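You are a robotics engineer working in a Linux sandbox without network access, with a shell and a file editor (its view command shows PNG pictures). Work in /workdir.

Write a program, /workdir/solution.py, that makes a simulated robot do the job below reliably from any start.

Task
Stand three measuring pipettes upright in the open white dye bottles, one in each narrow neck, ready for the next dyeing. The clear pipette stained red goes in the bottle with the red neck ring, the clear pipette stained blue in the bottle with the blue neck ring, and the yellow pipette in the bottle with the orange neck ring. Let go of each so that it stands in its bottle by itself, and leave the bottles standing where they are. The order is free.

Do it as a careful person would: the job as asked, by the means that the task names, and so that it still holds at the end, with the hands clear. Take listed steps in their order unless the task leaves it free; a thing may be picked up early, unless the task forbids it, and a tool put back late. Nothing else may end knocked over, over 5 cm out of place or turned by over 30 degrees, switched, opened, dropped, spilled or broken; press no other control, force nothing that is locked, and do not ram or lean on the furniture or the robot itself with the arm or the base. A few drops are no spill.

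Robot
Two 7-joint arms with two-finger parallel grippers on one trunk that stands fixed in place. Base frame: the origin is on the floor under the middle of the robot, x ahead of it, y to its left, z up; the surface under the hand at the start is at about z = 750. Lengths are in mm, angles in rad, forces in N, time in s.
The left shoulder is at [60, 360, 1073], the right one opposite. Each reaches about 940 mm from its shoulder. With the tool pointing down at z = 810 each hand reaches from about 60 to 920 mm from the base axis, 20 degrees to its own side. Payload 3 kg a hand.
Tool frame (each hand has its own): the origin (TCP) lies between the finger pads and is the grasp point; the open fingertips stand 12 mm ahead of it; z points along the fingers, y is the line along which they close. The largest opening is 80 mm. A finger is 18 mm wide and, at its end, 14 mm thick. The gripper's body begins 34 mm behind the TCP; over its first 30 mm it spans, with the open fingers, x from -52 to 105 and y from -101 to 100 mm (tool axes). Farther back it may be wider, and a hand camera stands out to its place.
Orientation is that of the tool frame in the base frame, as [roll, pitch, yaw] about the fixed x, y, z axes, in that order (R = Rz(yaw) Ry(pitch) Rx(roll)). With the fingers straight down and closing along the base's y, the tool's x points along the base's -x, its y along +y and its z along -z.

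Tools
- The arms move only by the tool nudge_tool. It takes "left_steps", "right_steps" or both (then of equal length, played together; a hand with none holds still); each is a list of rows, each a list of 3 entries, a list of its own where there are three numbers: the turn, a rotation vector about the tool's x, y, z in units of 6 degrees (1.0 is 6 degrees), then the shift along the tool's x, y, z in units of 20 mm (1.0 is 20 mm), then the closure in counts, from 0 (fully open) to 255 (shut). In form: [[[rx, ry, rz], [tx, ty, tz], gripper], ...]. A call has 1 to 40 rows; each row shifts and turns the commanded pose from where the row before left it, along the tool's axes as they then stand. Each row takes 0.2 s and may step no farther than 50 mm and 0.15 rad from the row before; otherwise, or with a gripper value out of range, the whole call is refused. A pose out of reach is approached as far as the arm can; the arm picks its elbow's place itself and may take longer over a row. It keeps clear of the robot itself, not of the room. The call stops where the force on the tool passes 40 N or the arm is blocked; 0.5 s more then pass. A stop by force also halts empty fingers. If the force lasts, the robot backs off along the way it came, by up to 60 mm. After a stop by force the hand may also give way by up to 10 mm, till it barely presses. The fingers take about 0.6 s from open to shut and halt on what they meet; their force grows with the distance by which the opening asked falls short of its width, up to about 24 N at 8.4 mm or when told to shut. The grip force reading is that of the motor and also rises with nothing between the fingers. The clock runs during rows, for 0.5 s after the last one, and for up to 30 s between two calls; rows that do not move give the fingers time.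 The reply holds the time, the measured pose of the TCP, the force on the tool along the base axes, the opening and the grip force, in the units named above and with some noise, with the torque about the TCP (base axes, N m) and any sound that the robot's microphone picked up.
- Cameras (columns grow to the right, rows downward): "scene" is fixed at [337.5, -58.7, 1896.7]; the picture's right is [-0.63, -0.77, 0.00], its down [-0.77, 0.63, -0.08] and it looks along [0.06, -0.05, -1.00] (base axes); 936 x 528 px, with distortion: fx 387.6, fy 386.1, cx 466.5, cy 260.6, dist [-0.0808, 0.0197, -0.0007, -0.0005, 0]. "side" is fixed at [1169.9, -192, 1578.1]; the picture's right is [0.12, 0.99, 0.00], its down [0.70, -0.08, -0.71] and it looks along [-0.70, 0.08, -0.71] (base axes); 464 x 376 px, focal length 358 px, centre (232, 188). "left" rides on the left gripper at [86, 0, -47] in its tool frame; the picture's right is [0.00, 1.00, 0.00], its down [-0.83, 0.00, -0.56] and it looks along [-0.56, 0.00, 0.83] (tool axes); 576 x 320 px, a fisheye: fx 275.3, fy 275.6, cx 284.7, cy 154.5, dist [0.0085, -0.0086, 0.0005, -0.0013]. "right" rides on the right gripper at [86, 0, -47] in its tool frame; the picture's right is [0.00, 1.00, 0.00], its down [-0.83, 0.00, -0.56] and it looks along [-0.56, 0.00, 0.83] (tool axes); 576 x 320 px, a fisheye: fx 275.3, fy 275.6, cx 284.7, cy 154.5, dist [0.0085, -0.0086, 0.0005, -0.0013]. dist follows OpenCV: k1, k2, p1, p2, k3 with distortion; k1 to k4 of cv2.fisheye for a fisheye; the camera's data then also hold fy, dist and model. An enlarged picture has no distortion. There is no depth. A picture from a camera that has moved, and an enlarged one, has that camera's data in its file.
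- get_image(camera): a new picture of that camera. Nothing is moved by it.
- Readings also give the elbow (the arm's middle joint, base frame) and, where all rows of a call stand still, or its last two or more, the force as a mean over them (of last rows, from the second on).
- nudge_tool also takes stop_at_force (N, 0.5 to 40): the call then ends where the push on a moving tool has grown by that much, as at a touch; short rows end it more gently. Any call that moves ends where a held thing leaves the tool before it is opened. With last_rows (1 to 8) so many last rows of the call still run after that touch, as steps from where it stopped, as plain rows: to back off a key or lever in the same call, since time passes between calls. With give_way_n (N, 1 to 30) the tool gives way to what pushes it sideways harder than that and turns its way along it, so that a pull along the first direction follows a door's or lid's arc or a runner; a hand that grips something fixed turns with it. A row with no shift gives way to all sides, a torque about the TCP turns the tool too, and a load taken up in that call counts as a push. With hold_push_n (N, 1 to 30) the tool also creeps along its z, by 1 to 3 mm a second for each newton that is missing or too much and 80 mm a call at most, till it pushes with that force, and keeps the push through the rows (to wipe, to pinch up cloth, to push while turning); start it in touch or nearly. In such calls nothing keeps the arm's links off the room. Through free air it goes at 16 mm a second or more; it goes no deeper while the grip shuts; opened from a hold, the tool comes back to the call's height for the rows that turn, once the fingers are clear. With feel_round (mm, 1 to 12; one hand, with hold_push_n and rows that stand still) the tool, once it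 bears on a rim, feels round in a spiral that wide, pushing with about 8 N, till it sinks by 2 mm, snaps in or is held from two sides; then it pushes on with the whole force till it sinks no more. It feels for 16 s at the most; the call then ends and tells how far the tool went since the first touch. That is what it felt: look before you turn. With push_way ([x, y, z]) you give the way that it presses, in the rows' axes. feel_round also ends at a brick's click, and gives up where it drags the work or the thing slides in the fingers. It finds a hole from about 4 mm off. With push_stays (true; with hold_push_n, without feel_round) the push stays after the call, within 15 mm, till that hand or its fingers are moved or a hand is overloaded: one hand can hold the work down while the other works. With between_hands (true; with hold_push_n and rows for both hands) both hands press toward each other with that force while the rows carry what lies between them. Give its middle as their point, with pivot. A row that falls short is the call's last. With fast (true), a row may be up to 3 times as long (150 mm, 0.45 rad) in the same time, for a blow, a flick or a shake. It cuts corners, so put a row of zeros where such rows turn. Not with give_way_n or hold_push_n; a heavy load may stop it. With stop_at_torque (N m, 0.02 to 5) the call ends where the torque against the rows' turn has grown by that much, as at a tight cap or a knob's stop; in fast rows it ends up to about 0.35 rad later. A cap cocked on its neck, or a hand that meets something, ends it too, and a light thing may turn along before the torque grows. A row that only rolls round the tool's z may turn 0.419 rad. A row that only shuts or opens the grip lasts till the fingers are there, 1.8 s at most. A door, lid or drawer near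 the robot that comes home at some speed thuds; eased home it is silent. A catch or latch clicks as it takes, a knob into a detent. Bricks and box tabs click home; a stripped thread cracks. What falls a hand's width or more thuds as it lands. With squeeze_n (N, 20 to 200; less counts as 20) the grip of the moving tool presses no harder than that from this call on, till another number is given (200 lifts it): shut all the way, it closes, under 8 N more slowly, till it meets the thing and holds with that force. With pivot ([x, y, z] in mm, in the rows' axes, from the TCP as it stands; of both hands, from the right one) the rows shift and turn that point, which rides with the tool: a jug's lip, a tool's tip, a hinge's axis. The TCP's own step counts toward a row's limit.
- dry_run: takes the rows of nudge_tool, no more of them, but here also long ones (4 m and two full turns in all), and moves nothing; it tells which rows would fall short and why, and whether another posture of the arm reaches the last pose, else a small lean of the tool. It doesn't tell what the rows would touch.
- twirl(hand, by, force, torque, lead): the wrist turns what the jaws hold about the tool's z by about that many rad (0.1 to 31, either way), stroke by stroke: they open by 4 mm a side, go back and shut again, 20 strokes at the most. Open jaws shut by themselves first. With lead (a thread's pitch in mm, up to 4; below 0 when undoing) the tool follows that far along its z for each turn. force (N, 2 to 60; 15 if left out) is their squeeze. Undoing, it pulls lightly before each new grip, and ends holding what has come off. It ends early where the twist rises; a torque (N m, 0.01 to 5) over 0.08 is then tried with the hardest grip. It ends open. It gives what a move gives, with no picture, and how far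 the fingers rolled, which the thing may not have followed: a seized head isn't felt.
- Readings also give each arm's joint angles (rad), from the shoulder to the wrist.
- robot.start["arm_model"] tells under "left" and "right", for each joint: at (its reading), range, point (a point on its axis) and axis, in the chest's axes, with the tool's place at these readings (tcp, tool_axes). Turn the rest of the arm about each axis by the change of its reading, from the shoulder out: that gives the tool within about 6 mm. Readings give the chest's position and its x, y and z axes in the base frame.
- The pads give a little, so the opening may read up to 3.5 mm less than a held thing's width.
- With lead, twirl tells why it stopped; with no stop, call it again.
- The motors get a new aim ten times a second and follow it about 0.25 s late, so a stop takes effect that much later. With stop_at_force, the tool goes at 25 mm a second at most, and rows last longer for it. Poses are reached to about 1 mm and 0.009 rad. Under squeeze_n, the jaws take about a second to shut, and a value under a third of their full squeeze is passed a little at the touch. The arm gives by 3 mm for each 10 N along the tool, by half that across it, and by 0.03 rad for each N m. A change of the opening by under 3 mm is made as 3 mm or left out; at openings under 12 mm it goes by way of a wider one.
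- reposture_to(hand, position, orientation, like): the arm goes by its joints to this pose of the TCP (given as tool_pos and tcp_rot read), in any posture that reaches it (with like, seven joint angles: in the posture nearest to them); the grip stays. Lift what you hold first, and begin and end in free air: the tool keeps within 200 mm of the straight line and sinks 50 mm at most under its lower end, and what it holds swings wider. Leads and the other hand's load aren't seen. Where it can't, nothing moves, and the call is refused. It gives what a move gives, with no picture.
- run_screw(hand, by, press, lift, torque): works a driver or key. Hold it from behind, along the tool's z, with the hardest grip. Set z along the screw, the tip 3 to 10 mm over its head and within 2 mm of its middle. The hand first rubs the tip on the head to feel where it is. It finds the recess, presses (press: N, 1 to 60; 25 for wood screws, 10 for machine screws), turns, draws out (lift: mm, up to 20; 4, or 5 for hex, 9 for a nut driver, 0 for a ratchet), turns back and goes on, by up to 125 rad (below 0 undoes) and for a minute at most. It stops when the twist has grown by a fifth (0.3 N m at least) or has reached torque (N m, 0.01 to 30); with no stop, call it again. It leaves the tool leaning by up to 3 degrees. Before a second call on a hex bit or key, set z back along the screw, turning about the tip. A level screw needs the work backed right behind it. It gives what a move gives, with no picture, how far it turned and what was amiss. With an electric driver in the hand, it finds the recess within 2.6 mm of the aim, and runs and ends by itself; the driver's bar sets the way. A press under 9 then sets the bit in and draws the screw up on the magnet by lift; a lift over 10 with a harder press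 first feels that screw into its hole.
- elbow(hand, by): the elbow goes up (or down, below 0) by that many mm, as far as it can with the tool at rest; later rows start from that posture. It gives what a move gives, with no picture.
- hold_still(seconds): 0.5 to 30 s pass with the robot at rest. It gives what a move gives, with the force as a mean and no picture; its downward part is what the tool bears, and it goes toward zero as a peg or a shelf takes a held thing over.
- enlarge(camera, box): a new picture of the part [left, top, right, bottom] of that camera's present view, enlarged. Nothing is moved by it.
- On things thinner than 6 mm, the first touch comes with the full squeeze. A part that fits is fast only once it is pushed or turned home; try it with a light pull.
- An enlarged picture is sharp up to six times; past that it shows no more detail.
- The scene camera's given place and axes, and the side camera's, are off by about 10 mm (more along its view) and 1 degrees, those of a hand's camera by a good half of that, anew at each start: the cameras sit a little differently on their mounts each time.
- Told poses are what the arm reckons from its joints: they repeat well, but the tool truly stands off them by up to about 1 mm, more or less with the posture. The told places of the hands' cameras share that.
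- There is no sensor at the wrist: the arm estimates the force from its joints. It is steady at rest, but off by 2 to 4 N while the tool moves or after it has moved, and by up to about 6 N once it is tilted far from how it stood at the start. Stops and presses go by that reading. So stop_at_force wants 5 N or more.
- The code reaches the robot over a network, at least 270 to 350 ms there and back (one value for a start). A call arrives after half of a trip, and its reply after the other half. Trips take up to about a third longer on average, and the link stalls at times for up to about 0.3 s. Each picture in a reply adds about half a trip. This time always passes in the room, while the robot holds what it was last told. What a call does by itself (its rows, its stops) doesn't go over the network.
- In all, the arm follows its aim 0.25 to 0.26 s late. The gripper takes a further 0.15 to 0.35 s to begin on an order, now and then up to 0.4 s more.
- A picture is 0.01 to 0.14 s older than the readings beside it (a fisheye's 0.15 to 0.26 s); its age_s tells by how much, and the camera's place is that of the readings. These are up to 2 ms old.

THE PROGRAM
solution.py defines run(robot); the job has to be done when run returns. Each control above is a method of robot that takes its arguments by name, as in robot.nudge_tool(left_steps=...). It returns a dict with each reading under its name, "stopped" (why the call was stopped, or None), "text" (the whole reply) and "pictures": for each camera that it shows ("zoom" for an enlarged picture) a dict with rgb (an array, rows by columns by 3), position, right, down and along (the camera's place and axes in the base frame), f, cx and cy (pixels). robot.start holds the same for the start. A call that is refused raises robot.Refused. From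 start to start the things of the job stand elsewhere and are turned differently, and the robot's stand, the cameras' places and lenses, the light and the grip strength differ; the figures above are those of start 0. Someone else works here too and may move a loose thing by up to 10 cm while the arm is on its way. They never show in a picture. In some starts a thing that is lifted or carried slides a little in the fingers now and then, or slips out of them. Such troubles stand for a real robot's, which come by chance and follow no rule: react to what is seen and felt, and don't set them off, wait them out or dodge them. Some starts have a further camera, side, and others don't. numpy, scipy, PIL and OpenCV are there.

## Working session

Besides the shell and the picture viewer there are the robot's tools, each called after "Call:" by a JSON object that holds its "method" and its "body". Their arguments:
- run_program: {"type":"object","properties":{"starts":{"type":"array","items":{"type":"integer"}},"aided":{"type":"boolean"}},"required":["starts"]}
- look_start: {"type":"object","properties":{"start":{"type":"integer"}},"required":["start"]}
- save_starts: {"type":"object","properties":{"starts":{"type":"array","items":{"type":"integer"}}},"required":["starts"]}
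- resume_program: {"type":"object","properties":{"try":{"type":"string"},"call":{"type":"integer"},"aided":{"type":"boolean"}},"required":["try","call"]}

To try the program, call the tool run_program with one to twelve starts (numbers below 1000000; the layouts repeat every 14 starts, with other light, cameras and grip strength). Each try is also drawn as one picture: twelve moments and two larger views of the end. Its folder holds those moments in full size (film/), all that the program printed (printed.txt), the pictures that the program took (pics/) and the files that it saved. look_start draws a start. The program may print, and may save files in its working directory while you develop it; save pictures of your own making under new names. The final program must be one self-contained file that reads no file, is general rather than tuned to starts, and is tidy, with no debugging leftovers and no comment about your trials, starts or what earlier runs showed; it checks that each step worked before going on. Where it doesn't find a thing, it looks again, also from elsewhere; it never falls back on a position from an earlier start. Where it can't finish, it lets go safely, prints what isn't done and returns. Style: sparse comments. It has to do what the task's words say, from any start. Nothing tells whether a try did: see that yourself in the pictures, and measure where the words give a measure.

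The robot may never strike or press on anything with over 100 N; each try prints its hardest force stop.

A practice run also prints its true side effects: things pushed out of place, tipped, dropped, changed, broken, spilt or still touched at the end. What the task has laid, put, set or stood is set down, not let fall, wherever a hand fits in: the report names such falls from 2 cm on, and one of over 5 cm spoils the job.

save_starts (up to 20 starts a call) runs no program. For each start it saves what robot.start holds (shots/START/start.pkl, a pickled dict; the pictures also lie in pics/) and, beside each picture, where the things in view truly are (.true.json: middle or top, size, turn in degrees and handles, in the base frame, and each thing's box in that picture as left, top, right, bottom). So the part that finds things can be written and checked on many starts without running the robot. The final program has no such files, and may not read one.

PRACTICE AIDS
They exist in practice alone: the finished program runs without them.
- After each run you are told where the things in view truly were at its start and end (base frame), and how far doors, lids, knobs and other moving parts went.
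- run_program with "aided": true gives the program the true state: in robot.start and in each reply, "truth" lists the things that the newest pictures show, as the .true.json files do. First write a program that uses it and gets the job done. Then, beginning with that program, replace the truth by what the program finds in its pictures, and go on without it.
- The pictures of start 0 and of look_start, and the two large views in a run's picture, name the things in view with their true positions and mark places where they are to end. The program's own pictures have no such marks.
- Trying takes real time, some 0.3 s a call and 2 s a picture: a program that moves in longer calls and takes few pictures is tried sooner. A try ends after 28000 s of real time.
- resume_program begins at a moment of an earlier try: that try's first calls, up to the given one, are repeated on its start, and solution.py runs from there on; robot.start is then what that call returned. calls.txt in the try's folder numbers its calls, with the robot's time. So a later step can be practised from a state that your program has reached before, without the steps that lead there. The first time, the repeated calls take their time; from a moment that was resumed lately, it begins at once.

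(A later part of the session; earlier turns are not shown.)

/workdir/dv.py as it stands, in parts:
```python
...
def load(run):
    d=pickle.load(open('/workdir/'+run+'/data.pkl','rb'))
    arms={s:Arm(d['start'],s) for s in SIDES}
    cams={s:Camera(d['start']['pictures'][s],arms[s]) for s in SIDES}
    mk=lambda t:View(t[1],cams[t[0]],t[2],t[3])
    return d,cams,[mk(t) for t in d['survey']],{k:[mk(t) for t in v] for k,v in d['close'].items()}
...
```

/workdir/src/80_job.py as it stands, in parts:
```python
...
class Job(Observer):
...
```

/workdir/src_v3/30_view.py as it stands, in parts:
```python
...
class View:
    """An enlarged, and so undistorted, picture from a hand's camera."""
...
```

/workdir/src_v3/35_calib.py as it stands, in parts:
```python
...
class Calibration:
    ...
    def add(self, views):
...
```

Call:
{"method": "run_program", "body": {"starts": [308,309,310,311,312,313,314,315,316,317,318,321]}}

```text
start 308: the program ran to its end; ended at 669 s after 243 calls; force stops 0; side effects: none; picture: runs/025_start308/film.png
truly, at the start (base frame, mm): red-stained pipette middle [707.0, -149.0, 801.0], turned 154.0 degrees; dye bottle middle [390.0, -50.0, 808.0], turned 90.0 degrees; blue-stained pipette middle [822.0, -336.0, 800.0], turned 93.0 degrees; dye bottle middle [340.0, -200.0, 808.0], turned 90.0 degrees; yellow pipette middle [316.0, 148.0, 755.0], turned 173.0 degrees; dye bottle middle [370.0, 70.0, 808.0], turned 90.0 degrees; orange-dotted dough ball middle [555.0, -330.0, 774.0], turned 90.0 degrees; orange-flecked dough ball middle [575.0, -418.0, 774.0], turned 90.0 degrees; plastic bowl middle [510.0, -460.0, 780.0], turned 90.0 degrees; blue-patched dough ball middle [622.0, -401.0, 775.0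], turned 90.0 degrees; split dough ball middle [621.0, -269.0, 774.0], turned 90.0 degrees; scrap of dried leaf middle [358.0, -368.0, 752.0], turned 90.0 degrees; dented dough ball middle [580.0, -529.0, 776.0], turned 90.0 degrees; green pipette middle [587.0, 168.0, 755.0], turned 101.0 degrees; plastic bowl middle [485.0, 150.0, 777.0], turned 90.0 degrees; dark dried chickpea middle [351.0, -471.0, 754.0], turned 90.0 degrees
truly, at the end (base frame, mm): red-stained pipette middle [391.0, -50.0, 828.0], turned -101.0 degrees; dye bottle middle [390.0, -50.0, 808.0], turned 90.0 degrees; blue-stained pipette middle [339.0, -197.0, 830.0], turned -52.0 degrees; dye bottle middle [340.0, -200.0, 808.0], turned 90.0 degrees; yellow pipette middle [365.0, 73.0, 827.0], turned -32.0 degrees; dye bottle middle [370.0, 70.0, 808.0], turned 90.0 degrees; spray bottle middle [340.0, 500.0, 885.0], turned 150.0 degrees; lid middle [320.0, 350.0, 861.0], turned 84.0 degrees
truly, parts that move: red-stained pipette bulb slides from 0 (shut) to 6 (open) mm: -0 at the start, -0 to 6 on the way, -0 at the end; blue-stained pipette bulb slides from 0 (shut) to 6 (open) mm: -0 at the start, -0 to 4.4 on the way, -0 at the end; yellow pipette bulb slides from 0 (shut) to 6 (open) mm: -0 at the start, -0 to 6 on the way, -0 at the end; green pipette bulb slides from 0 (shut) to 6 (open) mm: -0 at the start, -0 to -0 on the way, -0 at the end
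yellow pipette: the left camera finds no place to watch from
yellow pipette: the left camera finds no place to watch from
yellow pipette: the left camera finds no place to watch from

start 309: the program did not end by itself; ended at 210 s after 77 calls; force stops 0; side effects: none; picture: runs/025_start309/film.png
truly, at the start (base frame, mm): red-stained pipette middle [807.0, 1.0, 801.0], turned 154.0 degrees; dye bottle middle [490.0, 100.0, 808.0], turned 90.0 degrees; blue-stained pipette middle [922.0, -186.0, 800.0], turned 93.0 degrees; dye bottle middle [440.0, -50.0, 808.0], turned 90.0 degrees; yellow pipette middle [649.0, 183.0, 755.0], turned 4.0 degrees; dye bottle middle [470.0, 220.0, 808.0], turned 90.0 degrees; plastic bowl middle [585.0, 300.0, 777.0], turned 90.0 degrees; lid middle [420.0, 500.0, 861.0], turned 84.0 degrees; lid middle [400.0, 360.0, 758.0], turned 90.0 degrees; lid middle [460.0, 390.0, 758.0], turned 90.0 degrees; lid middle [400.0, 420.0, 758.0], turned 90.0 degrees; plastic bowl middle [575.0, 455.0, 777.0], turned 90.0 degrees; dye bottle middle [420.0, 500.0, 808.0], turned 84.0 degrees; spray bottle trigger middle [472.0, 632.0, 975.0], turned to -0.0 degrees (shut 0.0, open 20.0); green pipette middle [687.0, 318.0, 755.0], turned 101.0 degrees; orange-dotted dough ball middle [655.0, -180.0, 774.0], turned 90.0 degrees
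truly, at the end (base frame, mm): red-stained pipette middle [807.0, 1.0, 801.0], turned 154.0 degrees; dye bottle middle [490.0, 100.0, 808.0], turned 90.0 degrees; blue-stained pipette middle [922.0, -186.0, 800.0], turned 93.0 degrees; dye bottle middle [440.0, -50.0, 808.0], turned 90.0 degrees; yellow pipette middle [468.0, 225.0, 827.0], turned -68.0 degrees; dye bottle middle [470.0, 220.0, 808.0], turned 90.0 degrees; red-stained pipette bulb middle [761.0, 19.0, 823.0], slid to -0.0 (shut 0.0, open 6.0); wet dough lump middle [796.0, 81.0, 763.0]; plastic bowl middle [840.0, -4.0, 780.0], turned 90.0 degrees; split dough ball middle [721.0, -119.0, 774.0], turned 90.0 degrees; orange and pink dough ball middle [821.0, -81.0, 775.0], turned 90.0 degrees; dried chickpea middle [762.0, -85.0, 757.0], turned 90.0 degrees; red-striped dough ball middle [915.0, -22.0, 774.0], turned 90.0 degrees; orange-dotted dough ball middle [655.0, -180.0, 774.0], turned 90.0 degrees; orange-streaked dough ball middle [938.0, 41.0, 775.0], turned 90.0 degrees; blue-stained pipette bulb middle [915.0, -132.0, 800.0], slid to -0.0 (shut 0.0, open 6.0)
truly, parts that move: spray bottle trigger turns from 0 (shut) to 20 (open) degrees: -0 at the start, -0 to -0 on the way, -0 at the end; red-stained pipette bulb slides from 0 (shut) to 6 (open) mm: -0 at the start, -0 to -0 on the way, -0 at the end; blue-stained pipette bulb slides from 0 (shut) to 6 (open) mm: -0 at the start, -0 to -0 on the way, -0 at the end; yellow pipette bulb slides from 0 (shut) to 6 (open) mm: -0 at the start, -0 to 6 on the way, -0 at the end; green pipette bulb slides from 0 (shut) to 6 (open) mm: -0 at the start, -0 to -0 on the way, -0 at the end

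start 310: the program did not end by itself; ended at 37 s after 22 calls; force stops 0; side effects: none; picture: runs/025_start310/film.png
truly, at the start (base frame, mm): red-stained pipette middle [757.0, 2.0, 801.0], turned 154.0 degrees; dye bottle middle [440.0, 100.0, 808.0], turned 90.0 degrees; blue-stained pipette middle [872.0, -185.0, 800.0], turned 93.0 degrees; dye bottle middle [390.0, -50.0, 808.0], turned 90.0 degrees; yellow pipette middle [579.0, 213.0, 755.0], turned -177.0 degrees; dye bottle middle [420.0, 220.0, 808.0], turned 90.0 degrees; lid middle [370.0, 500.0, 861.0], turned 84.0 degrees; spray bottle trigger middle [421.0, 632.0, 975.0], turned to -0.0 degrees (shut 0.0, open 20.0); plastic bowl middle [535.0, 300.0, 777.0], turned 90.0 degrees; lid middle [410.0, 390.0, 758.0], turned 90.0 degrees; plastic bowl middle [560.0, -310.0, 780.0], turned 90.0 degrees; plastic bowl middle [525.0, 455.0, 777.0], turned 90.0 degrees; lid middle [350.0, 360.0, 758.0], turned 90.0 degrees; orange-dotted dough ball middle [605.0, -180.0, 774.0], turned 90.0 degrees; dye bottle middle [370.0, 500.0, 808.0], turned 84.0 degrees; orange-flecked dough ball middle [625.0, -268.0, 774.0], turned 90.0 degrees
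truly, at the end (base frame, mm): red-stained pipette middle [757.0, 2.0, 801.0], turned 154.0 degrees; dye bottle middle [440.0, 100.0, 808.0], turned 90.0 degrees; blue-stained pipette middle [872.0, -185.0, 800.0], turned 93.0 degrees; dye bottle middle [390.0, -50.0, 808.0], turned 90.0 degrees; yellow pipette middle [579.0, 213.0, 755.0], turned -177.0 degrees; dye bottle middle [420.0, 220.0, 808.0], turned 90.0 degrees; red-stained pipette bulb middle [711.0, 20.0, 823.0], slid to -0.0 (shut 0.0, open 6.0); wet dough lump middle [746.0, 81.0, 763.0]; plastic bowl middle [790.0, -4.0, 780.0], turned 90.0 degrees; orange-streaked dough ball middle [888.0, 42.0, 775.0], turned 90.0 degrees; red-striped dough ball middle [865.0, -22.0, 774.0], turned 90.0 degrees; orange and pink dough ball middle [771.0, -80.0, 775.0], turned 90.0 degrees; yellow pipette bulb middle [525.0, 206.0, 757.0], slid to -0.0 (shut 0.0, open 6.0); dye brush middle [782.0, 345.0, 756.0], turned -95.0 degrees; green pipette middle [637.0, 318.0, 755.0], turned 101.0 degrees; plastic bowl middle [535.0, 300.0, 777.0], turned 90.0 degrees
truly, parts that move: spray bottle trigger turns from 0 (shut) to 20 (open) degrees: -0 at the start, -0 to -0 on the way, -0 at the end; red-stained pipette bulb slides from 0 (shut) to 6 (open) mm: -0 at the start, -0 to -0 on the way, -0 at the end; blue-stained pipette bulb slides from 0 (shut) to 6 (open) mm: -0 at the start, -0 to -0 on the way, -0 at the end; yellow pipette bulb slides from 0 (shut) to 6 (open) mm: -0 at the start, -0 to -0 on the way, -0 at the end; green pipette bulb slides from 0 (shut) to 6 (open) mm: -0 at the start, -0 to -0 on the way, -0 at the end

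start 311: the program ran to its end; ended at 567 s after 200 calls; force stops 0; side effects: none; picture: runs/025_start311/film.png
truly, at the start (base frame, mm): red-stained pipette middle [757.0, 1.0, 801.0], turned 154.0 degrees; dye bottle middle [440.0, 100.0, 808.0], turned 90.0 degrees; blue-stained pipette middle [872.0, -186.0, 800.0], turned 93.0 degrees; dye bottle middle [390.0, -50.0, 808.0], turned 90.0 degrees; yellow pipette middle [343.0, 158.0, 755.0], turned -62.0 degrees; dye bottle middle [420.0, 220.0, 808.0], turned 90.0 degrees; plastic bowl middle [535.0, 300.0, 777.0], turned 90.0 degrees; yellow pipette bulb middle [372.0, 112.0, 757.0], slid to -0.0 (shut 0.0, open 6.0); lid middle [370.0, 500.0, 861.0], turned 84.0 degrees; lid middle [410.0, 390.0, 758.0], turned 90.0 degrees; green pipette middle [637.0, 318.0, 755.0], turned 101.0 degrees; lid middle [350.0, 360.0, 758.0], turned 90.0 degrees; plastic bowl middle [525.0, 455.0, 777.0], turned 90.0 degrees; lid middle [350.0, 420.0, 758.0], turned 90.0 degrees; orange-dotted dough ball middle [605.0, -180.0, 774.0], turned 90.0 degrees; orange-flecked dough ball middle [625.0, -268.0, 774.0], turned 90.0 degrees
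truly, at the end (base frame, mm): red-stained pipette middle [443.0, 100.0, 828.0], turned -75.0 degrees; dye bottle middle [440.0, 100.0, 808.0], turned 90.0 degrees; blue-stained pipette middle [392.0, -46.0, 830.0], turned -116.0 degrees; dye bottle middle [390.0, -50.0, 808.0], turned 90.0 degrees; yellow pipette middle [417.0, 220.0, 827.0], turned -13.0 degrees; dye bottle middle [420.0, 220.0, 808.0], turned 90.0 degrees; spray bottle trigger middle [422.0, 632.0, 975.0], turned to -0.0 degrees (shut 0.0, open 20.0); lid middle [370.0, 500.0, 861.0], turned 84.0 degrees; spray bottle middle [390.0, 650.0, 885.0], turned 150.0 degrees; dye bottle middle [370.0, 500.0, 808.0], turned 84.0 degrees; unopened bag of flour middle [365.0, -690.0, 834.0], turned 82.0 degrees
truly, parts that move: yellow pipette bulb slides from 0 (shut) to 6 (open) mm: -0 at the start, -0 to -0 on the way, -0 at the end; spray bottle trigger turns from 0 (shut) to 20 (open) degrees: -0 at the start, -0 to -0 on the way, -0 at the end; red-stained pipette bulb slides from 0 (shut) to 6 (open) mm: -0 at the start, -0 to 6 on the way, -0 at the end; blue-stained pipette bulb slides from 0 (shut) to 6 (open) mm: -0 at the start, -0 to 6 on the way, -0 at the end; green pipette bulb slides from 0 (shut) to 6 (open) mm: -0 at the start, -0 to -0 on the way, -0 at the end

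start 312: the program did not end by itself; ended at 43 s after 22 calls; force stops 0; side effects: none; picture: runs/025_start312/film.png
truly, at the start (base frame, mm): red-stained pipette middle [757.0, 2.0, 801.0], turned 154.0 degrees; dye bottle middle [440.0, 100.0, 808.0], turned 90.0 degrees; blue-stained pipette middle [872.0, -185.0, 800.0], turned 93.0 degrees; dye bottle middle [390.0, -50.0, 808.0], turned 90.0 degrees; yellow pipette middle [581.0, 192.0, 755.0], turned -169.0 degrees; dye bottle middle [420.0, 220.0, 808.0], turned 90.0 degrees; plastic bowl middle [535.0, 300.0, 777.0], turned 90.0 degrees; orange-dotted dough ball middle [605.0, -180.0, 774.0], turned 90.0 degrees; lid middle [370.0, 500.0, 861.0], turned 84.0 degrees; green pipette middle [637.0, 318.0, 755.0], turned 101.0 degrees; split dough ball middle [671.0, -119.0, 774.0], turned 90.0 degrees; lid middle [410.0, 390.0, 758.0], turned 90.0 degrees; orange-flecked dough ball middle [625.0, -268.0, 774.0], turned 90.0 degrees; plastic bowl middle [525.0, 455.0, 777.0], turned 90.0 degrees; blue-patched dough ball middle [672.0, -251.0, 775.0], turned 90.0 degrees; lid middle [350.0, 360.0, 758.0], turned 90.0 degrees
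truly, at the end (base frame, mm): red-stained pipette middle [757.0, 2.0, 801.0], turned 154.0 degrees; dye bottle middle [440.0, 100.0, 808.0], turned 90.0 degrees; blue-stained pipette middle [872.0, -185.0, 800.0], turned 93.0 degrees; dye bottle middle [390.0, -50.0, 808.0], turned 90.0 degrees; yellow pipette middle [581.0, 192.0, 755.0], turned -169.0 degrees; dye bottle middle [420.0, 220.0, 808.0], turned 90.0 degrees; spray bottle trigger middle [421.0, 632.0, 975.0], turned to -0.0 degrees (shut 0.0, open 20.0); red-stained pipette bulb middle [711.0, 20.0, 823.0], slid to -0.0 (shut 0.0, open 6.0); split dough ball middle [671.0, -119.0, 774.0], turned 90.0 degrees; blue-stained pipette bulb middle [865.0, -132.0, 800.0], slid to -0.0 (shut 0.0, open 6.0); orange and pink dough ball middle [771.0, -80.0, 775.0], turned 90.0 degrees; all-blue dough ball middle [824.0, -182.0, 775.0], turned 90.0 degrees; orange-dotted dough ball middle [605.0, -180.0, 774.0], turned 90.0 degrees; dried chickpea middle [712.0, -85.0, 757.0], turned 90.0 degrees; blue-patched dough ball middle [672.0, -251.0, 775.0], turned 90.0 degrees; speckled dough ball middle [820.0, -236.0, 775.0], turned 90.0 degrees
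truly, parts that move: spray bottle trigger turns from 0 (shut) to 20 (open) degrees: -0 at the start, -0 to -0 on the way, -0 at the end; yellow pipette bulb slides from 0 (shut) to 6 (open) mm: -0 at the start, -0 to -0 on the way, -0 at the end; red-stained pipette bulb slides from 0 (shut) to 6 (open) mm: -0 at the start, -0 to -0 on the way, -0 at the end; blue-stained pipette bulb slides from 0 (shut) to 6 (open) mm: -0 at the start, -0 to -0 on the way, -0 at the end; green pipette bulb slides from 0 (shut) to 6 (open) mm: -0 at the start, -0 to -0 on the way, -0 at the end

start 313: the program ran to its end; ended at 589 s after 214 calls; force stops 0; side effects: none; picture: runs/025_start313/film.png
truly, at the start (base frame, mm): red-stained pipette middle [707.0, -48.0, 801.0], turned 154.0 degrees; dye bottle middle [390.0, 50.0, 808.0], turned 90.0 degrees; blue-stained pipette middle [822.0, -235.0, 800.0], turned 93.0 degrees; dye bottle middle [340.0, -100.0, 808.0], turned 90.0 degrees; yellow pipette middle [315.0, 48.0, 755.0], turned -92.0 degrees; dye bottle middle [370.0, 170.0, 808.0], turned 90.0 degrees; green pipette middle [587.0, 268.0, 755.0], turned 101.0 degrees; green pipette bulb middle [573.0, 320.0, 757.0], slid to -0.0 (shut 0.0, open 6.0); plastic bowl middle [485.0, 250.0, 777.0], turned 90.0 degrees; dye brush middle [732.0, 295.0, 756.0], turned -95.0 degrees; plastic bowl middle [475.0, 405.0, 777.0], turned 90.0 degrees; blue-patched dough ball middle [622.0, -301.0, 775.0], turned 90.0 degrees; split dough ball middle [621.0, -169.0, 774.0], turned 90.0 degrees; orange-dotted dough ball middle [555.0, -230.0, 774.0], turned 90.0 degrees; orange-flecked dough ball middle [575.0, -318.0, 774.0], turned 90.0 degrees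; all-blue dough ball middle [774.0, -232.0, 775.0], turned 90.0 degrees
truly, at the end (base frame, mm): red-stained pipette middle [391.0, 53.0, 828.0], turned 124.0 degrees; dye bottle middle [390.0, 50.0, 808.0], turned 90.0 degrees; blue-stained pipette middle [342.0, -97.0, 831.0], turned -85.0 degrees; dye bottle middle [340.0, -100.0, 808.0], turned 90.0 degrees; yellow pipette middle [373.0, 175.0, 827.0], turned -118.0 degrees; dye bottle middle [370.0, 170.0, 808.0], turned 90.0 degrees; lid middle [320.0, 450.0, 861.0], turned 84.0 degrees; spray bottle middle [340.0, 600.0, 885.0], turned 150.0 degrees
truly, parts that move: green pipette bulb slides from 0 (shut) to 6 (open) mm: -0 at the start, -0 to -0 on the way, -0 at the end; yellow pipette bulb slides from 0 (shut) to 6 (open) mm: -0 at the start, -0 to 6 on the way, -0 at the end; red-stained pipette bulb slides from 0 (shut) to 6 (open) mm: -0 at the start, -0 to 6 on the way, -0 at the end; blue-stained pipette bulb slides from 0 (shut) to 6 (open) mm: -0 at the start, -0 to 4.3 on the way, -0 at the end
blue pipette: reposture_to was refused: it found no way there; nothing moved

start 314: the program ran to its end; ended at 517 s after 184 calls; force stops 0; side effects: none; picture: runs/025_start314/film.png
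truly, at the start (base frame, mm): red-stained pipette middle [757.0, 52.0, 801.0], turned 154.0 degrees; dye bottle middle [440.0, 150.0, 808.0], turned 90.0 degrees; blue-stained pipette middle [872.0, -135.0, 800.0], turned 93.0 degrees; dye bottle middle [390.0, 0.0, 808.0], turned 90.0 degrees; yellow pipette middle [365.0, 161.0, 755.0], turned 111.0 degrees; dye bottle middle [420.0, 270.0, 808.0], turned 90.0 degrees; lid middle [370.0, 550.0, 861.0], turned 84.0 degrees; plastic bowl middle [535.0, 350.0, 777.0], turned 90.0 degrees; spray bottle trigger middle [421.0, 682.0, 975.0], turned to -0.0 degrees (shut 0.0, open 20.0); plastic bowl middle [525.0, 505.0, 777.0], turned 90.0 degrees; lid middle [410.0, 440.0, 758.0], turned 90.0 degrees; green pipette middle [637.0, 368.0, 755.0], turned 101.0 degrees; orange-dotted dough ball middle [605.0, -130.0, 774.0], turned 90.0 degrees; dye bottle middle [370.0, 550.0, 808.0], turned 84.0 degrees; split dough ball middle [671.0, -69.0, 774.0], turned 90.0 degrees; lid middle [350.0, 410.0, 758.0], turned 90.0 degrees
truly, at the end (base frame, mm): red-stained pipette middle [443.0, 151.0, 828.0], turned -30.0 degrees; dye bottle middle [440.0, 150.0, 808.0], turned 90.0 degrees; blue-stained pipette middle [394.0, 3.0, 831.0], turned -136.0 degrees; dye bottle middle [390.0, 0.0, 808.0], turned 90.0 degrees; yellow pipette middle [421.0, 272.0, 828.0], turned -136.0 degrees; dye bottle middle [420.0, 270.0, 808.0], turned 90.0 degrees; spray bottle trigger middle [421.0, 682.0, 975.0], turned to -0.0 degrees (shut 0.0, open 20.0); lid middle [370.0, 550.0, 861.0], turned 84.0 degrees; spray bottle middle [390.0, 700.0, 885.0], turned 150.0 degrees; unopened bag of flour middle [365.0, -640.0, 834.0], turned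 82.0 degrees; dye bottle middle [370.0, 550.0, 808.0], turned 84.0 degrees
truly, parts that move: spray bottle trigger turns from 0 (shut) to 20 (open) degrees: -0 at the start, -0 to -0 on the way, -0 at the end; yellow pipette bulb slides from 0 (shut) to 6 (open) mm: -0 at the start, -0 to 6 on the way, -0 at the end; red-stained pipette bulb slides from 0 (shut) to 6 (open) mm: -0 at the start, -0 to 6 on the way, -0 at the end; blue-stained pipette bulb slides from 0 (shut) to 6 (open) mm: -0 at the start, -0 to 4.7 on the way, -0 at the end; green pipette bulb slides from 0 (shut) to 6 (open) mm: -0 at the start, -0 to -0 on the way, -0 at the end; kitchen scale tare button slides from 0 (shut) to 2 (open) mm: -0 at the start, -0 to -0 on the way, -0 at the end

start 315: the program ran to its end; ended at 507 s after 179 calls; force stops 0; side effects: none; picture: runs/025_start315/film.png
truly, at the start (base frame, mm): red-stained pipette middle [757.0, 2.0, 801.0], turned 154.0 degrees; dye bottle middle [440.0, 100.0, 808.0], turned 90.0 degrees; blue-stained pipette middle [872.0, -185.0, 800.0], turned 93.0 degrees; dye bottle middle [390.0, -50.0, 808.0], turned 90.0 degrees; yellow pipette middle [711.0, 247.0, 755.0], turned 95.0 degrees; dye bottle middle [420.0, 220.0, 808.0], turned 90.0 degrees; orange-dotted dough ball middle [605.0, -180.0, 774.0], turned 90.0 degrees; split dough ball middle [671.0, -119.0, 774.0], turned 90.0 degrees; orange-flecked dough ball middle [625.0, -268.0, 774.0], turned 90.0 degrees; blue-patched dough ball middle [672.0, -251.0, 775.0], turned 90.0 degrees; plastic bowl middle [560.0, -310.0, 780.0], turned 90.0 degrees; plastic bowl middle [535.0, 300.0, 777.0], turned 90.0 degrees; orange and pink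 dough ball middle [771.0, -80.0, 775.0], turned 90.0 degrees; dented dough ball middle [630.0, -379.0, 776.0], turned 90.0 degrees; blue-striped dough ball middle [776.0, -290.0, 775.0], turned 90.0 degrees; all-blue dough ball middle [824.0, -182.0, 775.0], turned 90.0 degrees
truly, at the end (base frame, mm): red-stained pipette middle [443.0, 103.0, 828.0], turned 45.0 degrees; dye bottle middle [440.0, 100.0, 808.0], turned 90.0 degrees; blue-stained pipette middle [394.0, -50.0, 830.0], turned 163.0 degrees; dye bottle middle [390.0, -50.0, 808.0], turned 90.0 degrees; dye bottle middle [420.0, 220.0, 808.0], turned 90.0 degrees; spray bottle trigger middle [421.0, 632.0, 975.0], turned to -0.0 degrees (shut 0.0, open 20.0); lid middle [370.0, 500.0, 861.0], turned 84.0 degrees; spray bottle middle [390.0, 650.0, 885.0], turned 150.0 degrees; dye bottle middle [370.0, 500.0, 808.0], turned 84.0 degrees; unopened bag of flour middle [365.0, -690.0, 834.0], turned 82.0 degrees
truly, parts that move: spray bottle trigger turns from 0 (shut) to 20 (open) degrees: -0 at the start, -0 to -0 on the way, -0 at the end; red-stained pipette bulb slides from 0 (shut) to 6 (open) mm: -0 at the start, -0 to 6 on the way, -0 at the end; blue-stained pipette bulb slides from 0 (shut) to 6 (open) mm: -0 at the start, -0 to 6.1 on the way, -0 at the end; yellow pipette bulb slides from 0 (shut) to 6 (open) mm: -0 at the start, -0 to 6.1 on the way, -0 at the end; green pipette bulb slides from 0 (shut) to 6 (open) mm: -0 at the start, -0 to -0 on the way, -0 at the end

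start 316: the program ran to its end; ended at 600 s after 211 calls; force stops 0; side effects: none; picture: runs/025_start316/film.png
truly, at the start (base frame, mm): red-stained pipette middle [707.0, 2.0, 801.0], turned 154.0 degrees; dye bottle middle [390.0, 100.0, 808.0], turned 90.0 degrees; blue-stained pipette middle [822.0, -185.0, 800.0], turned 93.0 degrees; dye bottle middle [340.0, -50.0, 808.0], turned 90.0 degrees; yellow pipette middle [562.0, 187.0, 755.0], turned 173.0 degrees; dye bottle middle [370.0, 220.0, 808.0], turned 90.0 degrees; plastic bowl middle [485.0, 300.0, 777.0], turned 90.0 degrees; green pipette middle [587.0, 318.0, 755.0], turned 101.0 degrees; split dough ball middle [621.0, -119.0, 774.0], turned 90.0 degrees; plastic bowl middle [475.0, 455.0, 777.0], turned 90.0 degrees; orange-dotted dough ball middle [555.0, -180.0, 774.0], turned 90.0 degrees; dye brush middle [732.0, 345.0, 756.0], turned -95.0 degrees; spray bottle trigger middle [371.0, 632.0, 975.0], turned to -0.0 degrees (shut 0.0, open 20.0); blue-patched dough ball middle [622.0, -251.0, 775.0], turned 90.0 degrees; orange and pink dough ball middle [721.0, -80.0, 775.0], turned 90.0 degrees; lid middle [320.0, 500.0, 861.0], turned 84.0 degrees
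truly, at the end (base frame, mm): red-stained pipette middle [393.0, 101.0, 828.0], turned -38.0 degrees; dye bottle middle [390.0, 100.0, 808.0], turned 90.0 degrees; blue-stained pipette middle [338.0, -47.0, 830.0], turned -11.0 degrees; dye bottle middle [340.0, -50.0, 808.0], turned 90.0 degrees; yellow pipette middle [367.0, 219.0, 827.0], turned -3.0 degrees; dye bottle middle [370.0, 220.0, 808.0], turned 90.0 degrees; spray bottle trigger middle [371.0, 632.0, 975.0], turned to -0.0 degrees (shut 0.0, open 20.0); lid middle [320.0, 500.0, 861.0], turned 84.0 degrees; spray bottle middle [340.0, 650.0, 885.0], turned 150.0 degrees
truly, parts that move: spray bottle trigger turns from 0 (shut) to 20 (open) degrees: -0 at the start, -0 to -0 on the way, -0 at the end; red-stained pipette bulb slides from 0 (shut) to 6 (open) mm: -0 at the start, -0 to 6 on the way, -0 at the end; blue-stained pipette bulb slides from 0 (shut) to 6 (open) mm: -0 at the start, -0 to 6 on the way, -0 at the end; yellow pipette bulb slides from 0 (shut) to 6 (open) mm: -0 at the start, -0 to -0 on the way, -0 at the end; green pipette bulb slides from 0 (shut) to 6 (open) mm: -0 at the start, -0 to -0 on the way, -0 at the end

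start 317: the program ran to its end; ended at 490 s after 187 calls; force stops 0; side effects: none; picture: runs/025_start317/film.png
truly, at the start (base frame, mm): red-stained pipette middle [707.0, 2.0, 801.0], turned 154.0 degrees; dye bottle middle [390.0, 100.0, 808.0], turned 90.0 degrees; blue-stained pipette middle [822.0, -185.0, 800.0], turned 93.0 degrees; dye bottle middle [340.0, -50.0, 808.0], turned 90.0 degrees; yellow pipette middle [312.0, 117.0, 755.0], turned -79.0 degrees; dye bottle middle [370.0, 220.0, 808.0], turned 90.0 degrees; plastic bowl middle [485.0, 300.0, 777.0], turned 90.0 degrees; green pipette middle [587.0, 318.0, 755.0], turned 101.0 degrees; plastic bowl middle [475.0, 455.0, 777.0], turned 90.0 degrees; lid middle [320.0, 500.0, 861.0], turned 84.0 degrees; lid middle [360.0, 390.0, 758.0], turned 90.0 degrees; dye brush middle [732.0, 345.0, 756.0], turned -95.0 degrees; tongs middle [600.0, 560.0, 765.0], turned 94.0 degrees; dye bottle middle [320.0, 500.0, 808.0], turned 84.0 degrees; lid middle [300.0, 360.0, 758.0], turned 90.0 degrees; orange-dotted dough ball middle [555.0, -180.0, 774.0], turned 90.0 degrees
truly, at the end (base frame, mm): red-stained pipette middle [392.0, 100.0, 828.0], turned -110.0 degrees; dye bottle middle [390.0, 100.0, 808.0], turned 90.0 degrees; blue-stained pipette middle [344.0, -48.0, 831.0], turned -150.0 degrees; dye bottle middle [340.0, -50.0, 808.0], turned 90.0 degrees; yellow pipette middle [374.0, 224.0, 827.0], turned -137.0 degrees; dye bottle middle [370.0, 220.0, 808.0], turned 90.0 degrees; lid middle [320.0, 500.0, 861.0], turned 84.0 degrees; spray bottle middle [340.0, 650.0, 885.0], turned 150.0 degrees
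truly, parts that move: yellow pipette bulb slides from 0 (shut) to 6 (open) mm: -0 at the start, -0 to 6 on the way, -0 at the end; green pipette bulb slides from 0 (shut) to 6 (open) mm: -0 at the start, -0 to -0 on the way, -0 at the end; red-stained pipette bulb slides from 0 (shut) to 6 (open) mm: -0 at the start, -0 to 6 on the way, -0 at the end; blue-stained pipette bulb slides from 0 (shut) to 6 (open) mm: -0 at the start, -0 to 6 on the way, -0 at the end; spray bottle trigger turns from 0 (shut) to 20 (open) degrees: -0 at the start, -0 to -0 on the way, -0 at the end

start 318: the program did not end by itself; ended at 38 s after 22 calls; force stops 0; side effects: none; picture: runs/025_start318/film.png
truly, at the start (base frame, mm): red-stained pipette middle [807.0, 2.0, 801.0], turned 154.0 degrees; dye bottle middle [490.0, 100.0, 808.0], turned 90.0 degrees; blue-stained pipette middle [922.0, -185.0, 800.0], turned 93.0 degrees; dye bottle middle [440.0, -50.0, 808.0], turned 90.0 degrees; yellow pipette middle [654.0, 183.0, 755.0], turned 1.0 degrees; dye bottle middle [470.0, 220.0, 808.0], turned 90.0 degrees; orange-dotted dough ball middle [655.0, -180.0, 774.0], turned 90.0 degrees; spray bottle trigger middle [471.0, 632.0, 975.0], turned to -0.0 degrees (shut 0.0, open 20.0); plastic bowl middle [610.0, -310.0, 780.0], turned 90.0 degrees; orange-flecked dough ball middle [675.0, -268.0, 774.0], turned 90.0 degrees; lid middle [420.0, 500.0, 861.0], turned 84.0 degrees; plastic bowl middle [585.0, 300.0, 777.0], turned 90.0 degrees; blue-patched dough ball middle [722.0, -251.0, 775.0], turned 90.0 degrees; split dough ball middle [721.0, -119.0, 774.0], turned 90.0 degrees; plastic bowl middle [575.0, 455.0, 777.0], turned 90.0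 degrees; scrap of dried leaf middle [458.0, -218.0, 752.0], turned 90.0 degrees
truly, at the end (base frame, mm): red-stained pipette middle [807.0, 2.0, 801.0], turned 154.0 degrees; dye bottle middle [490.0, 100.0, 808.0], turned 90.0 degrees; blue-stained pipette middle [922.0, -185.0, 800.0], turned 93.0 degrees; dye bottle middle [440.0, -50.0, 808.0], turned 90.0 degrees; yellow pipette middle [654.0, 183.0, 755.0], turned 1.0 degrees; dye bottle middle [470.0, 220.0, 808.0], turned 90.0 degrees; spray bottle trigger middle [471.0, 632.0, 975.0], turned to -0.0 degrees (shut 0.0, open 20.0); split dough ball middle [721.0, -119.0, 774.0], turned 90.0 degrees; orange-dotted dough ball middle [655.0, -180.0, 774.0], turned 90.0 degrees; blue-patched dough ball middle [722.0, -251.0, 775.0], turned 90.0 degrees; orange and pink dough ball middle [821.0, -80.0, 775.0], turned 90.0 degrees; dried chickpea middle [762.0, -85.0, 757.0], turned 90.0 degrees; orange-flecked dough ball middle [675.0, -268.0, 774.0], turned 90.0 degrees; blue-stained pipette bulb middle [915.0, -132.0, 800.0], slid to -0.0 (shut 0.0, open 6.0); all-blue dough ball middle [874.0, -182.0, 775.0], turned 90.0 degrees; plastic bowl middle [840.0, -4.0, 780.0], turned 90.0 degrees
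truly, parts that move: spray bottle trigger turns from 0 (shut) to 20 (open) degrees: -0 at the start, -0 to -0 on the way, -0 at the end; yellow pipette bulb slides from 0 (shut) to 6 (open) mm: -0 at the start, -0 to -0 on the way, -0 at the end; red-stained pipette bulb slides from 0 (shut) to 6 (open) mm: -0 at the start, -0 to -0 on the way, -0 at the end; green pipette bulb slides from 0 (shut) to 6 (open) mm: -0 at the start, -0 to -0 on the way, -0 at the end; blue-stained pipette bulb slides from 0 (shut) to 6 (open) mm: -0 at the start, -0 to -0 on the way, -0 at the end

start 321: the program ran to its end; ended at 580 s after 205 calls; force stops 0; side effects: none; picture: runs/025_start321/film.png
truly, at the start (base frame, mm): red-stained pipette middle [807.0, 1.0, 801.0], turned 154.0 degrees; dye bottle middle [490.0, 100.0, 808.0], turned 90.0 degrees; blue-stained pipette middle [922.0, -186.0, 800.0], turned 93.0 degrees; dye bottle middle [440.0, -50.0, 808.0], turned 90.0 degrees; yellow pipette middle [736.0, 221.0, 755.0], turned 0.0 degrees; dye bottle middle [470.0, 220.0, 808.0], turned 90.0 degrees; plastic bowl middle [585.0, 300.0, 777.0], turned 90.0 degrees; orange-dotted dough ball middle [655.0, -180.0, 774.0], turned 90.0 degrees; scrap of dried leaf middle [458.0, -218.0, 752.0], turned 90.0 degrees; plastic bowl middle [610.0, -310.0, 780.0], turned 90.0 degrees; green pipette middle [687.0, 318.0, 755.0], turned 101.0 degrees; dark dried chickpea middle [463.0, -302.0, 753.0], turned 90.0 degrees; orange-flecked dough ball middle [675.0, -268.0, 774.0], turned 90.0 degrees; dark dried chickpea middle [451.0, -321.0, 754.0], turned 90.0 degrees; lid middle [420.0, 500.0, 861.0], turned 84.0 degrees; lid middle [460.0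, 390.0, 758.0], turned 90.0 degrees
truly, at the end (base frame, mm): red-stained pipette middle [490.0, 101.0, 828.0], turned -128.0 degrees; dye bottle middle [490.0, 100.0, 808.0], turned 90.0 degrees; blue-stained pipette middle [440.0, -49.0, 832.0], turned -35.0 degrees; dye bottle middle [440.0, -50.0, 808.0], turned 90.0 degrees; yellow pipette middle [470.0, 226.0, 827.0], turned -86.0 degrees; dye bottle middle [470.0, 220.0, 808.0], turned 90.0 degrees; lid middle [420.0, 500.0, 861.0], turned 84.0 degrees; spray bottle middle [440.0, 650.0, 885.0], turned 150.0 degrees; unopened bag of flour middle [415.0, -690.0, 834.0], turned 82.0 degrees; dye bottle middle [420.0, 500.0, 808.0], turned 84.0 degrees
truly, parts that move: red-stained pipette bulb slides from 0 (shut) to 6 (open) mm: -0 at the start, -0 to 6 on the way, -0 at the end; yellow pipette bulb slides from 0 (shut) to 6 (open) mm: -0 at the start, -0 to 6 on the way, -0 at the end; green pipette bulb slides from 0 (shut) to 6 (open) mm: -0 at the start, -0 to -0 on the way, -0 at the end; blue-stained pipette bulb slides from 0 (shut) to 6 (open) mm: -0 at the start, -0 to 2 on the way, -0 at the end; spray bottle trigger turns from 0 (shut) to 20 (open) degrees: -0 at the start, -0 to -0 on the way, -0 at the end; kitchen scale tare button slides from 0 (shut) to 2 (open) mm: -0 at the start, -0 to -0 on the way, -0 at the end
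red pipette: neither hand finds room for a grip on the pipette
```

```bash
cd /workdir; for s in 309 310 312 318; do echo "== $s"; ls -la runs/025_start$s | head -20; cat runs/025_start$s/printed.txt | tail -20; tail -3 runs/025_start$s/calls.txt; done; free -m; nproc; cat /sys/fs/cgroup/memory.max /sys/fs/cgroup/memory.peak /sys/fs/cgroup/memory.events 2>/dev/null; dmesg 2>/dev/null | tail
```

```text
== 309
total 1832
drwxr-xr-x  4 agent agent    4096 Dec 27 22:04 .
drwxr-xr-x 64 agent agent    4096 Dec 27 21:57 ..
-rw-r--r--  1 agent agent    1635 Jan  1  1970 calls.txt
drwxr-xr-x  2 agent agent    4096 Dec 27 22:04 film
-rw-r--r--  1 agent agent 1759393 Jan  1  1970 film.png
drwxr-xr-x  2 agent agent    4096 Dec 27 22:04 pics
-rw-r--r--  1 agent agent       0 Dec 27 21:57 printed.txt
-rw-r--r--  1 agent agent   92382 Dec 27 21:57 solution.py
75 205.0 s enlarge
76 209.7 s reposture_to
77 210.0 s enlarge
== 310
total 1520
drwxr-xr-x  4 agent agent    4096 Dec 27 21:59 .
drwxr-xr-x 64 agent agent    4096 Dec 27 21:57 ..
-rw-r--r--  1 agent agent     440 Jan  1  1970 calls.txt
drwxr-xr-x  2 agent agent    4096 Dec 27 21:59 film
-rw-r--r--  1 agent agent 1440778 Jan  1  1970 film.png
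drwxr-xr-x  2 agent agent    4096 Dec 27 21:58 pics
-rw-r--r--  1 agent agent       0 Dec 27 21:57 printed.txt
-rw-r--r--  1 agent agent   92382 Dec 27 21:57 solution.py
20 30.6 s enlarge
21 36.5 s reposture_to
22 36.8 s enlarge
== 312
total 1468
drwxr-xr-x  4 agent agent    4096 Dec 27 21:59 .
drwxr-xr-x 64 agent agent    4096 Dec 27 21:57 ..
-rw-r--r--  1 agent agent     441 Jan  1  1970 calls.txt
drwxr-xr-x  2 agent agent    4096 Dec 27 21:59 film
-rw-r--r--  1 agent agent 1385015 Jan  1  1970 film.png
drwxr-xr-x  2 agent agent    4096 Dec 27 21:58 pics
-rw-r--r--  1 agent agent       0 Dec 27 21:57 printed.txt
-rw-r--r--  1 agent agent   92382 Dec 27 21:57 solution.py
20 36.3 s enlarge
21 42.2 s reposture_to
22 42.6 s enlarge
== 318
total 1496
drwxr-xr-x  4 agent agent    4096 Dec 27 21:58 .
drwxr-xr-x 64 agent agent    4096 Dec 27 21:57 ..
-rw-r--r--  1 agent agent     440 Jan  1  1970 calls.txt
drwxr-xr-x  2 agent agent    4096 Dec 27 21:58 film
-rw-r--r--  1 agent agent 1414029 Jan  1  1970 film.png
drwxr-xr-x  2 agent agent    4096 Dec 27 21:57 pics
-rw-r--r--  1 agent agent       0 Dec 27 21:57 printed.txt
-rw-r--r--  1 agent agent   92382 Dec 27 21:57 solution.py
20 32.3 s enlarge
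21 37.5 s reposture_to
22 37.9 s enlarge
               total        used        free      shared  buff/cache   available
Mem:            3984         352        3438          13         418        3632
Swap:              0           0           0
2
```

```bash
cd /workdir; export OMP_NUM_THREADS=1 OPENBLAS_NUM_THREADS=1; cat > t_cal3.py <<'E'
from lg import *
import types,time
cv2.setNumThreads(1)
for run in sys.argv[1:]:
    start=pickle.load(open('shots/%d/start.pkl'%(int(run.split('start')[1])%14),'rb'))
    job=Job(types.SimpleNamespace(start=start))
    L=sorted(glob.glob(run+'/log_*_rods.pkl'))
    G0=pickle.load(open(L[0],'rb'))['views'][0]['gains']
    def get(f):
        d=pickle.load(open(f,'rb')); out=[]
        for v in d['views']:
            side='left' if abs(v['gains']-G0).max()<1e-9 else 'right'
            cam=job.cameras[side]; cam.gains=v['gains']; A=v['told_axes']
            shot=dict(rgb=cv2.imdecode(v['jpg'],1)[...,::-1].copy(),f=v['f'],cx=v['centre'][0],cy=v['centre'][1],position=v['told'],right=A[:,0],down=A[:,1],along=A[:,2])
            out.append(View(shot,cam,v['tool'],v['opening']))
        return out
    for f in L[:3]:
        t=time.time(); V=get(f); job.calibration.add(V)
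        n=[len(m[-1]) for m in job.calibration.marks[-len(V):]]
        print(run[-3:],'%.1fs'%(time.time()-t),min(n),int(np.median(n)),max(n),sum(len(r) for r in job.calibration.matches.values()),*[(c.error*[1,1,1,1e3,1e3,1e3]).round(1) for c in job.cameras.values()])
E
python t_cal3.py runs/020_start10[0-7] | tee v/cal0.txt
```

```text
100 3.4s 750 1035 1095 2039 [-0.3  0.2  6.9 -0.5  3.4  2.4] [ 3.5 -0.4 -9.5  1.2  3.3  8.6]
100 1.4s 416 606 985 4880 [0.  0.9 7.4 0.9 3.2 1.4] [ 3.4 -0.2 -9.5  2.   3.5  8.6]
100 2.3s 933 1030 1081 9709 [-0.3  0.5  7.5  0.1  3.8  1.8] [ 4.   0.3 -9.8  2.8  2.9  7.8]
101 3.3s 911 1012 1075 2056 [-6.3  5.  -5.9 11.9 -6.2  2. ] [ 7.5 -0.4 -3.  -4.7 17.6  0.1]
101 1.5s 931 951 1001 4045 [-6.2  5.1 -6.1 12.1 -6.4  1.9] [ 7.1 -0.7 -3.1 -5.2 18.5  0.9]
101 1.8s 879 992 1043 8061 [-6.2  5.3 -6.2 12.3 -6.2  1.9] [ 7.  -0.9 -3.3 -5.7 18.5  1.1]
102 3.4s 874 999 1076 2334 [ 7.4 -0.   0.8  4.2 14.  12.3] [ 2.9 -1.2 -3.9  0.4  8.5  2.7]
102 1.6s 937 990 1025 5827 [ 7.6 -0.3  1.   3.5 13.4 12.1] [ 2.3 -1.9 -3.8 -1.1  9.9  2.5]
102 2.3s 1004 1051 1067 11722 [ 7.5 -0.3  1.2  3.8 13.7 12.1] [ 2.2 -2.2 -4.  -1.5 10.   3. ]
103 3.3s 780 988 1082 2202 [-2.   5.4  5.4 -4.6  1.8  0.7] [ -4.7  -2.9 -10.5   0.    0.5   4.8]
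103 1.2s 210 419 720 3943 [-2.   5.5  5.1 -4.8  1.9  0.8] [ -4.4  -2.7 -10.5  -0.2   0.1   5.7]
103 2.6s 883 1034 1045 8864 [-0.6  3.9  5.7 -7.5 -1.7 -0.5] [ -4.5  -2.7 -10.2  -0.1   0.1   5.9]
104 3.3s 933 1014 1074 2341 [ 1.1  3.6 -6.7 -9.5  6.1  0.8] [-3.   4.   4.5  3.5  3.5  5.5]
104 1.5s 297 347 733 3969 [  0.9   3.7  -7.2 -10.1   6.2   1.7] [-3.3  4.1  3.8  3.   4.4  5.8]
104 2.8s 917 1009 1031 8995 [  0.7   3.5  -7.2 -10.    6.5   1.5] [-3.   4.1  4.1  3.3  4.   5.4]
105 3.2s 523 966 1055 2611 [ 2.3 -1.7  2.1  1.4  2.6 -8.8] [-0.6  2.6  0.7  0.2 -2.  -2.4]
105 1.3s 390 451 592 5431 [ 2.8 -1.4  2.1  1.7  1.4 -8.8] [-1.6  3.6  0.   1.7 -0.6 -2.2]
105 2.3s 964 1056 1077 11494 [ 3.3 -0.9  1.8  2.3  0.2 -8.7] [-1.3  3.5 -0.2  1.3 -1.1 -2.5]
106 3.3s 811 1031 1105 2139 [ 0.6  5.6 -2.7 -0.3 -4.  -4.6] [  0.9   7.  -14.3  -6.    5.9   1.4]
106 1.5s 887 901 977 5541 [ 0.8  5.5 -2.9 -0.4 -4.6 -4.7] [  1.3   7.1 -14.5  -6.    5.2   1. ]
106 2.3s 943 995 1029 10889 [ 1.   5.3 -2.   0.1 -4.7 -4.6] [  1.6   6.6 -13.8  -5.8   4.6   0.5]
107 3.1s 774 1013 1065 2312 [-4.1 -0.1  3.   4.4 -3.8  7.8] [ -4.3  -2.4  -6.6   6.5   9.1 -10.4]
107 1.1s 186 357 671 3736 [-4.   0.2  2.8  4.9 -3.9  8. ] [ -4.4  -2.7  -6.4   5.5   9.2 -11.4]
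107 2.3s 983 1027 1067 9002 [-3.5  0.9  2.3  5.8 -5.1  8.4] [ -5.   -2.6  -6.9   5.3  10.3 -10.9]
```

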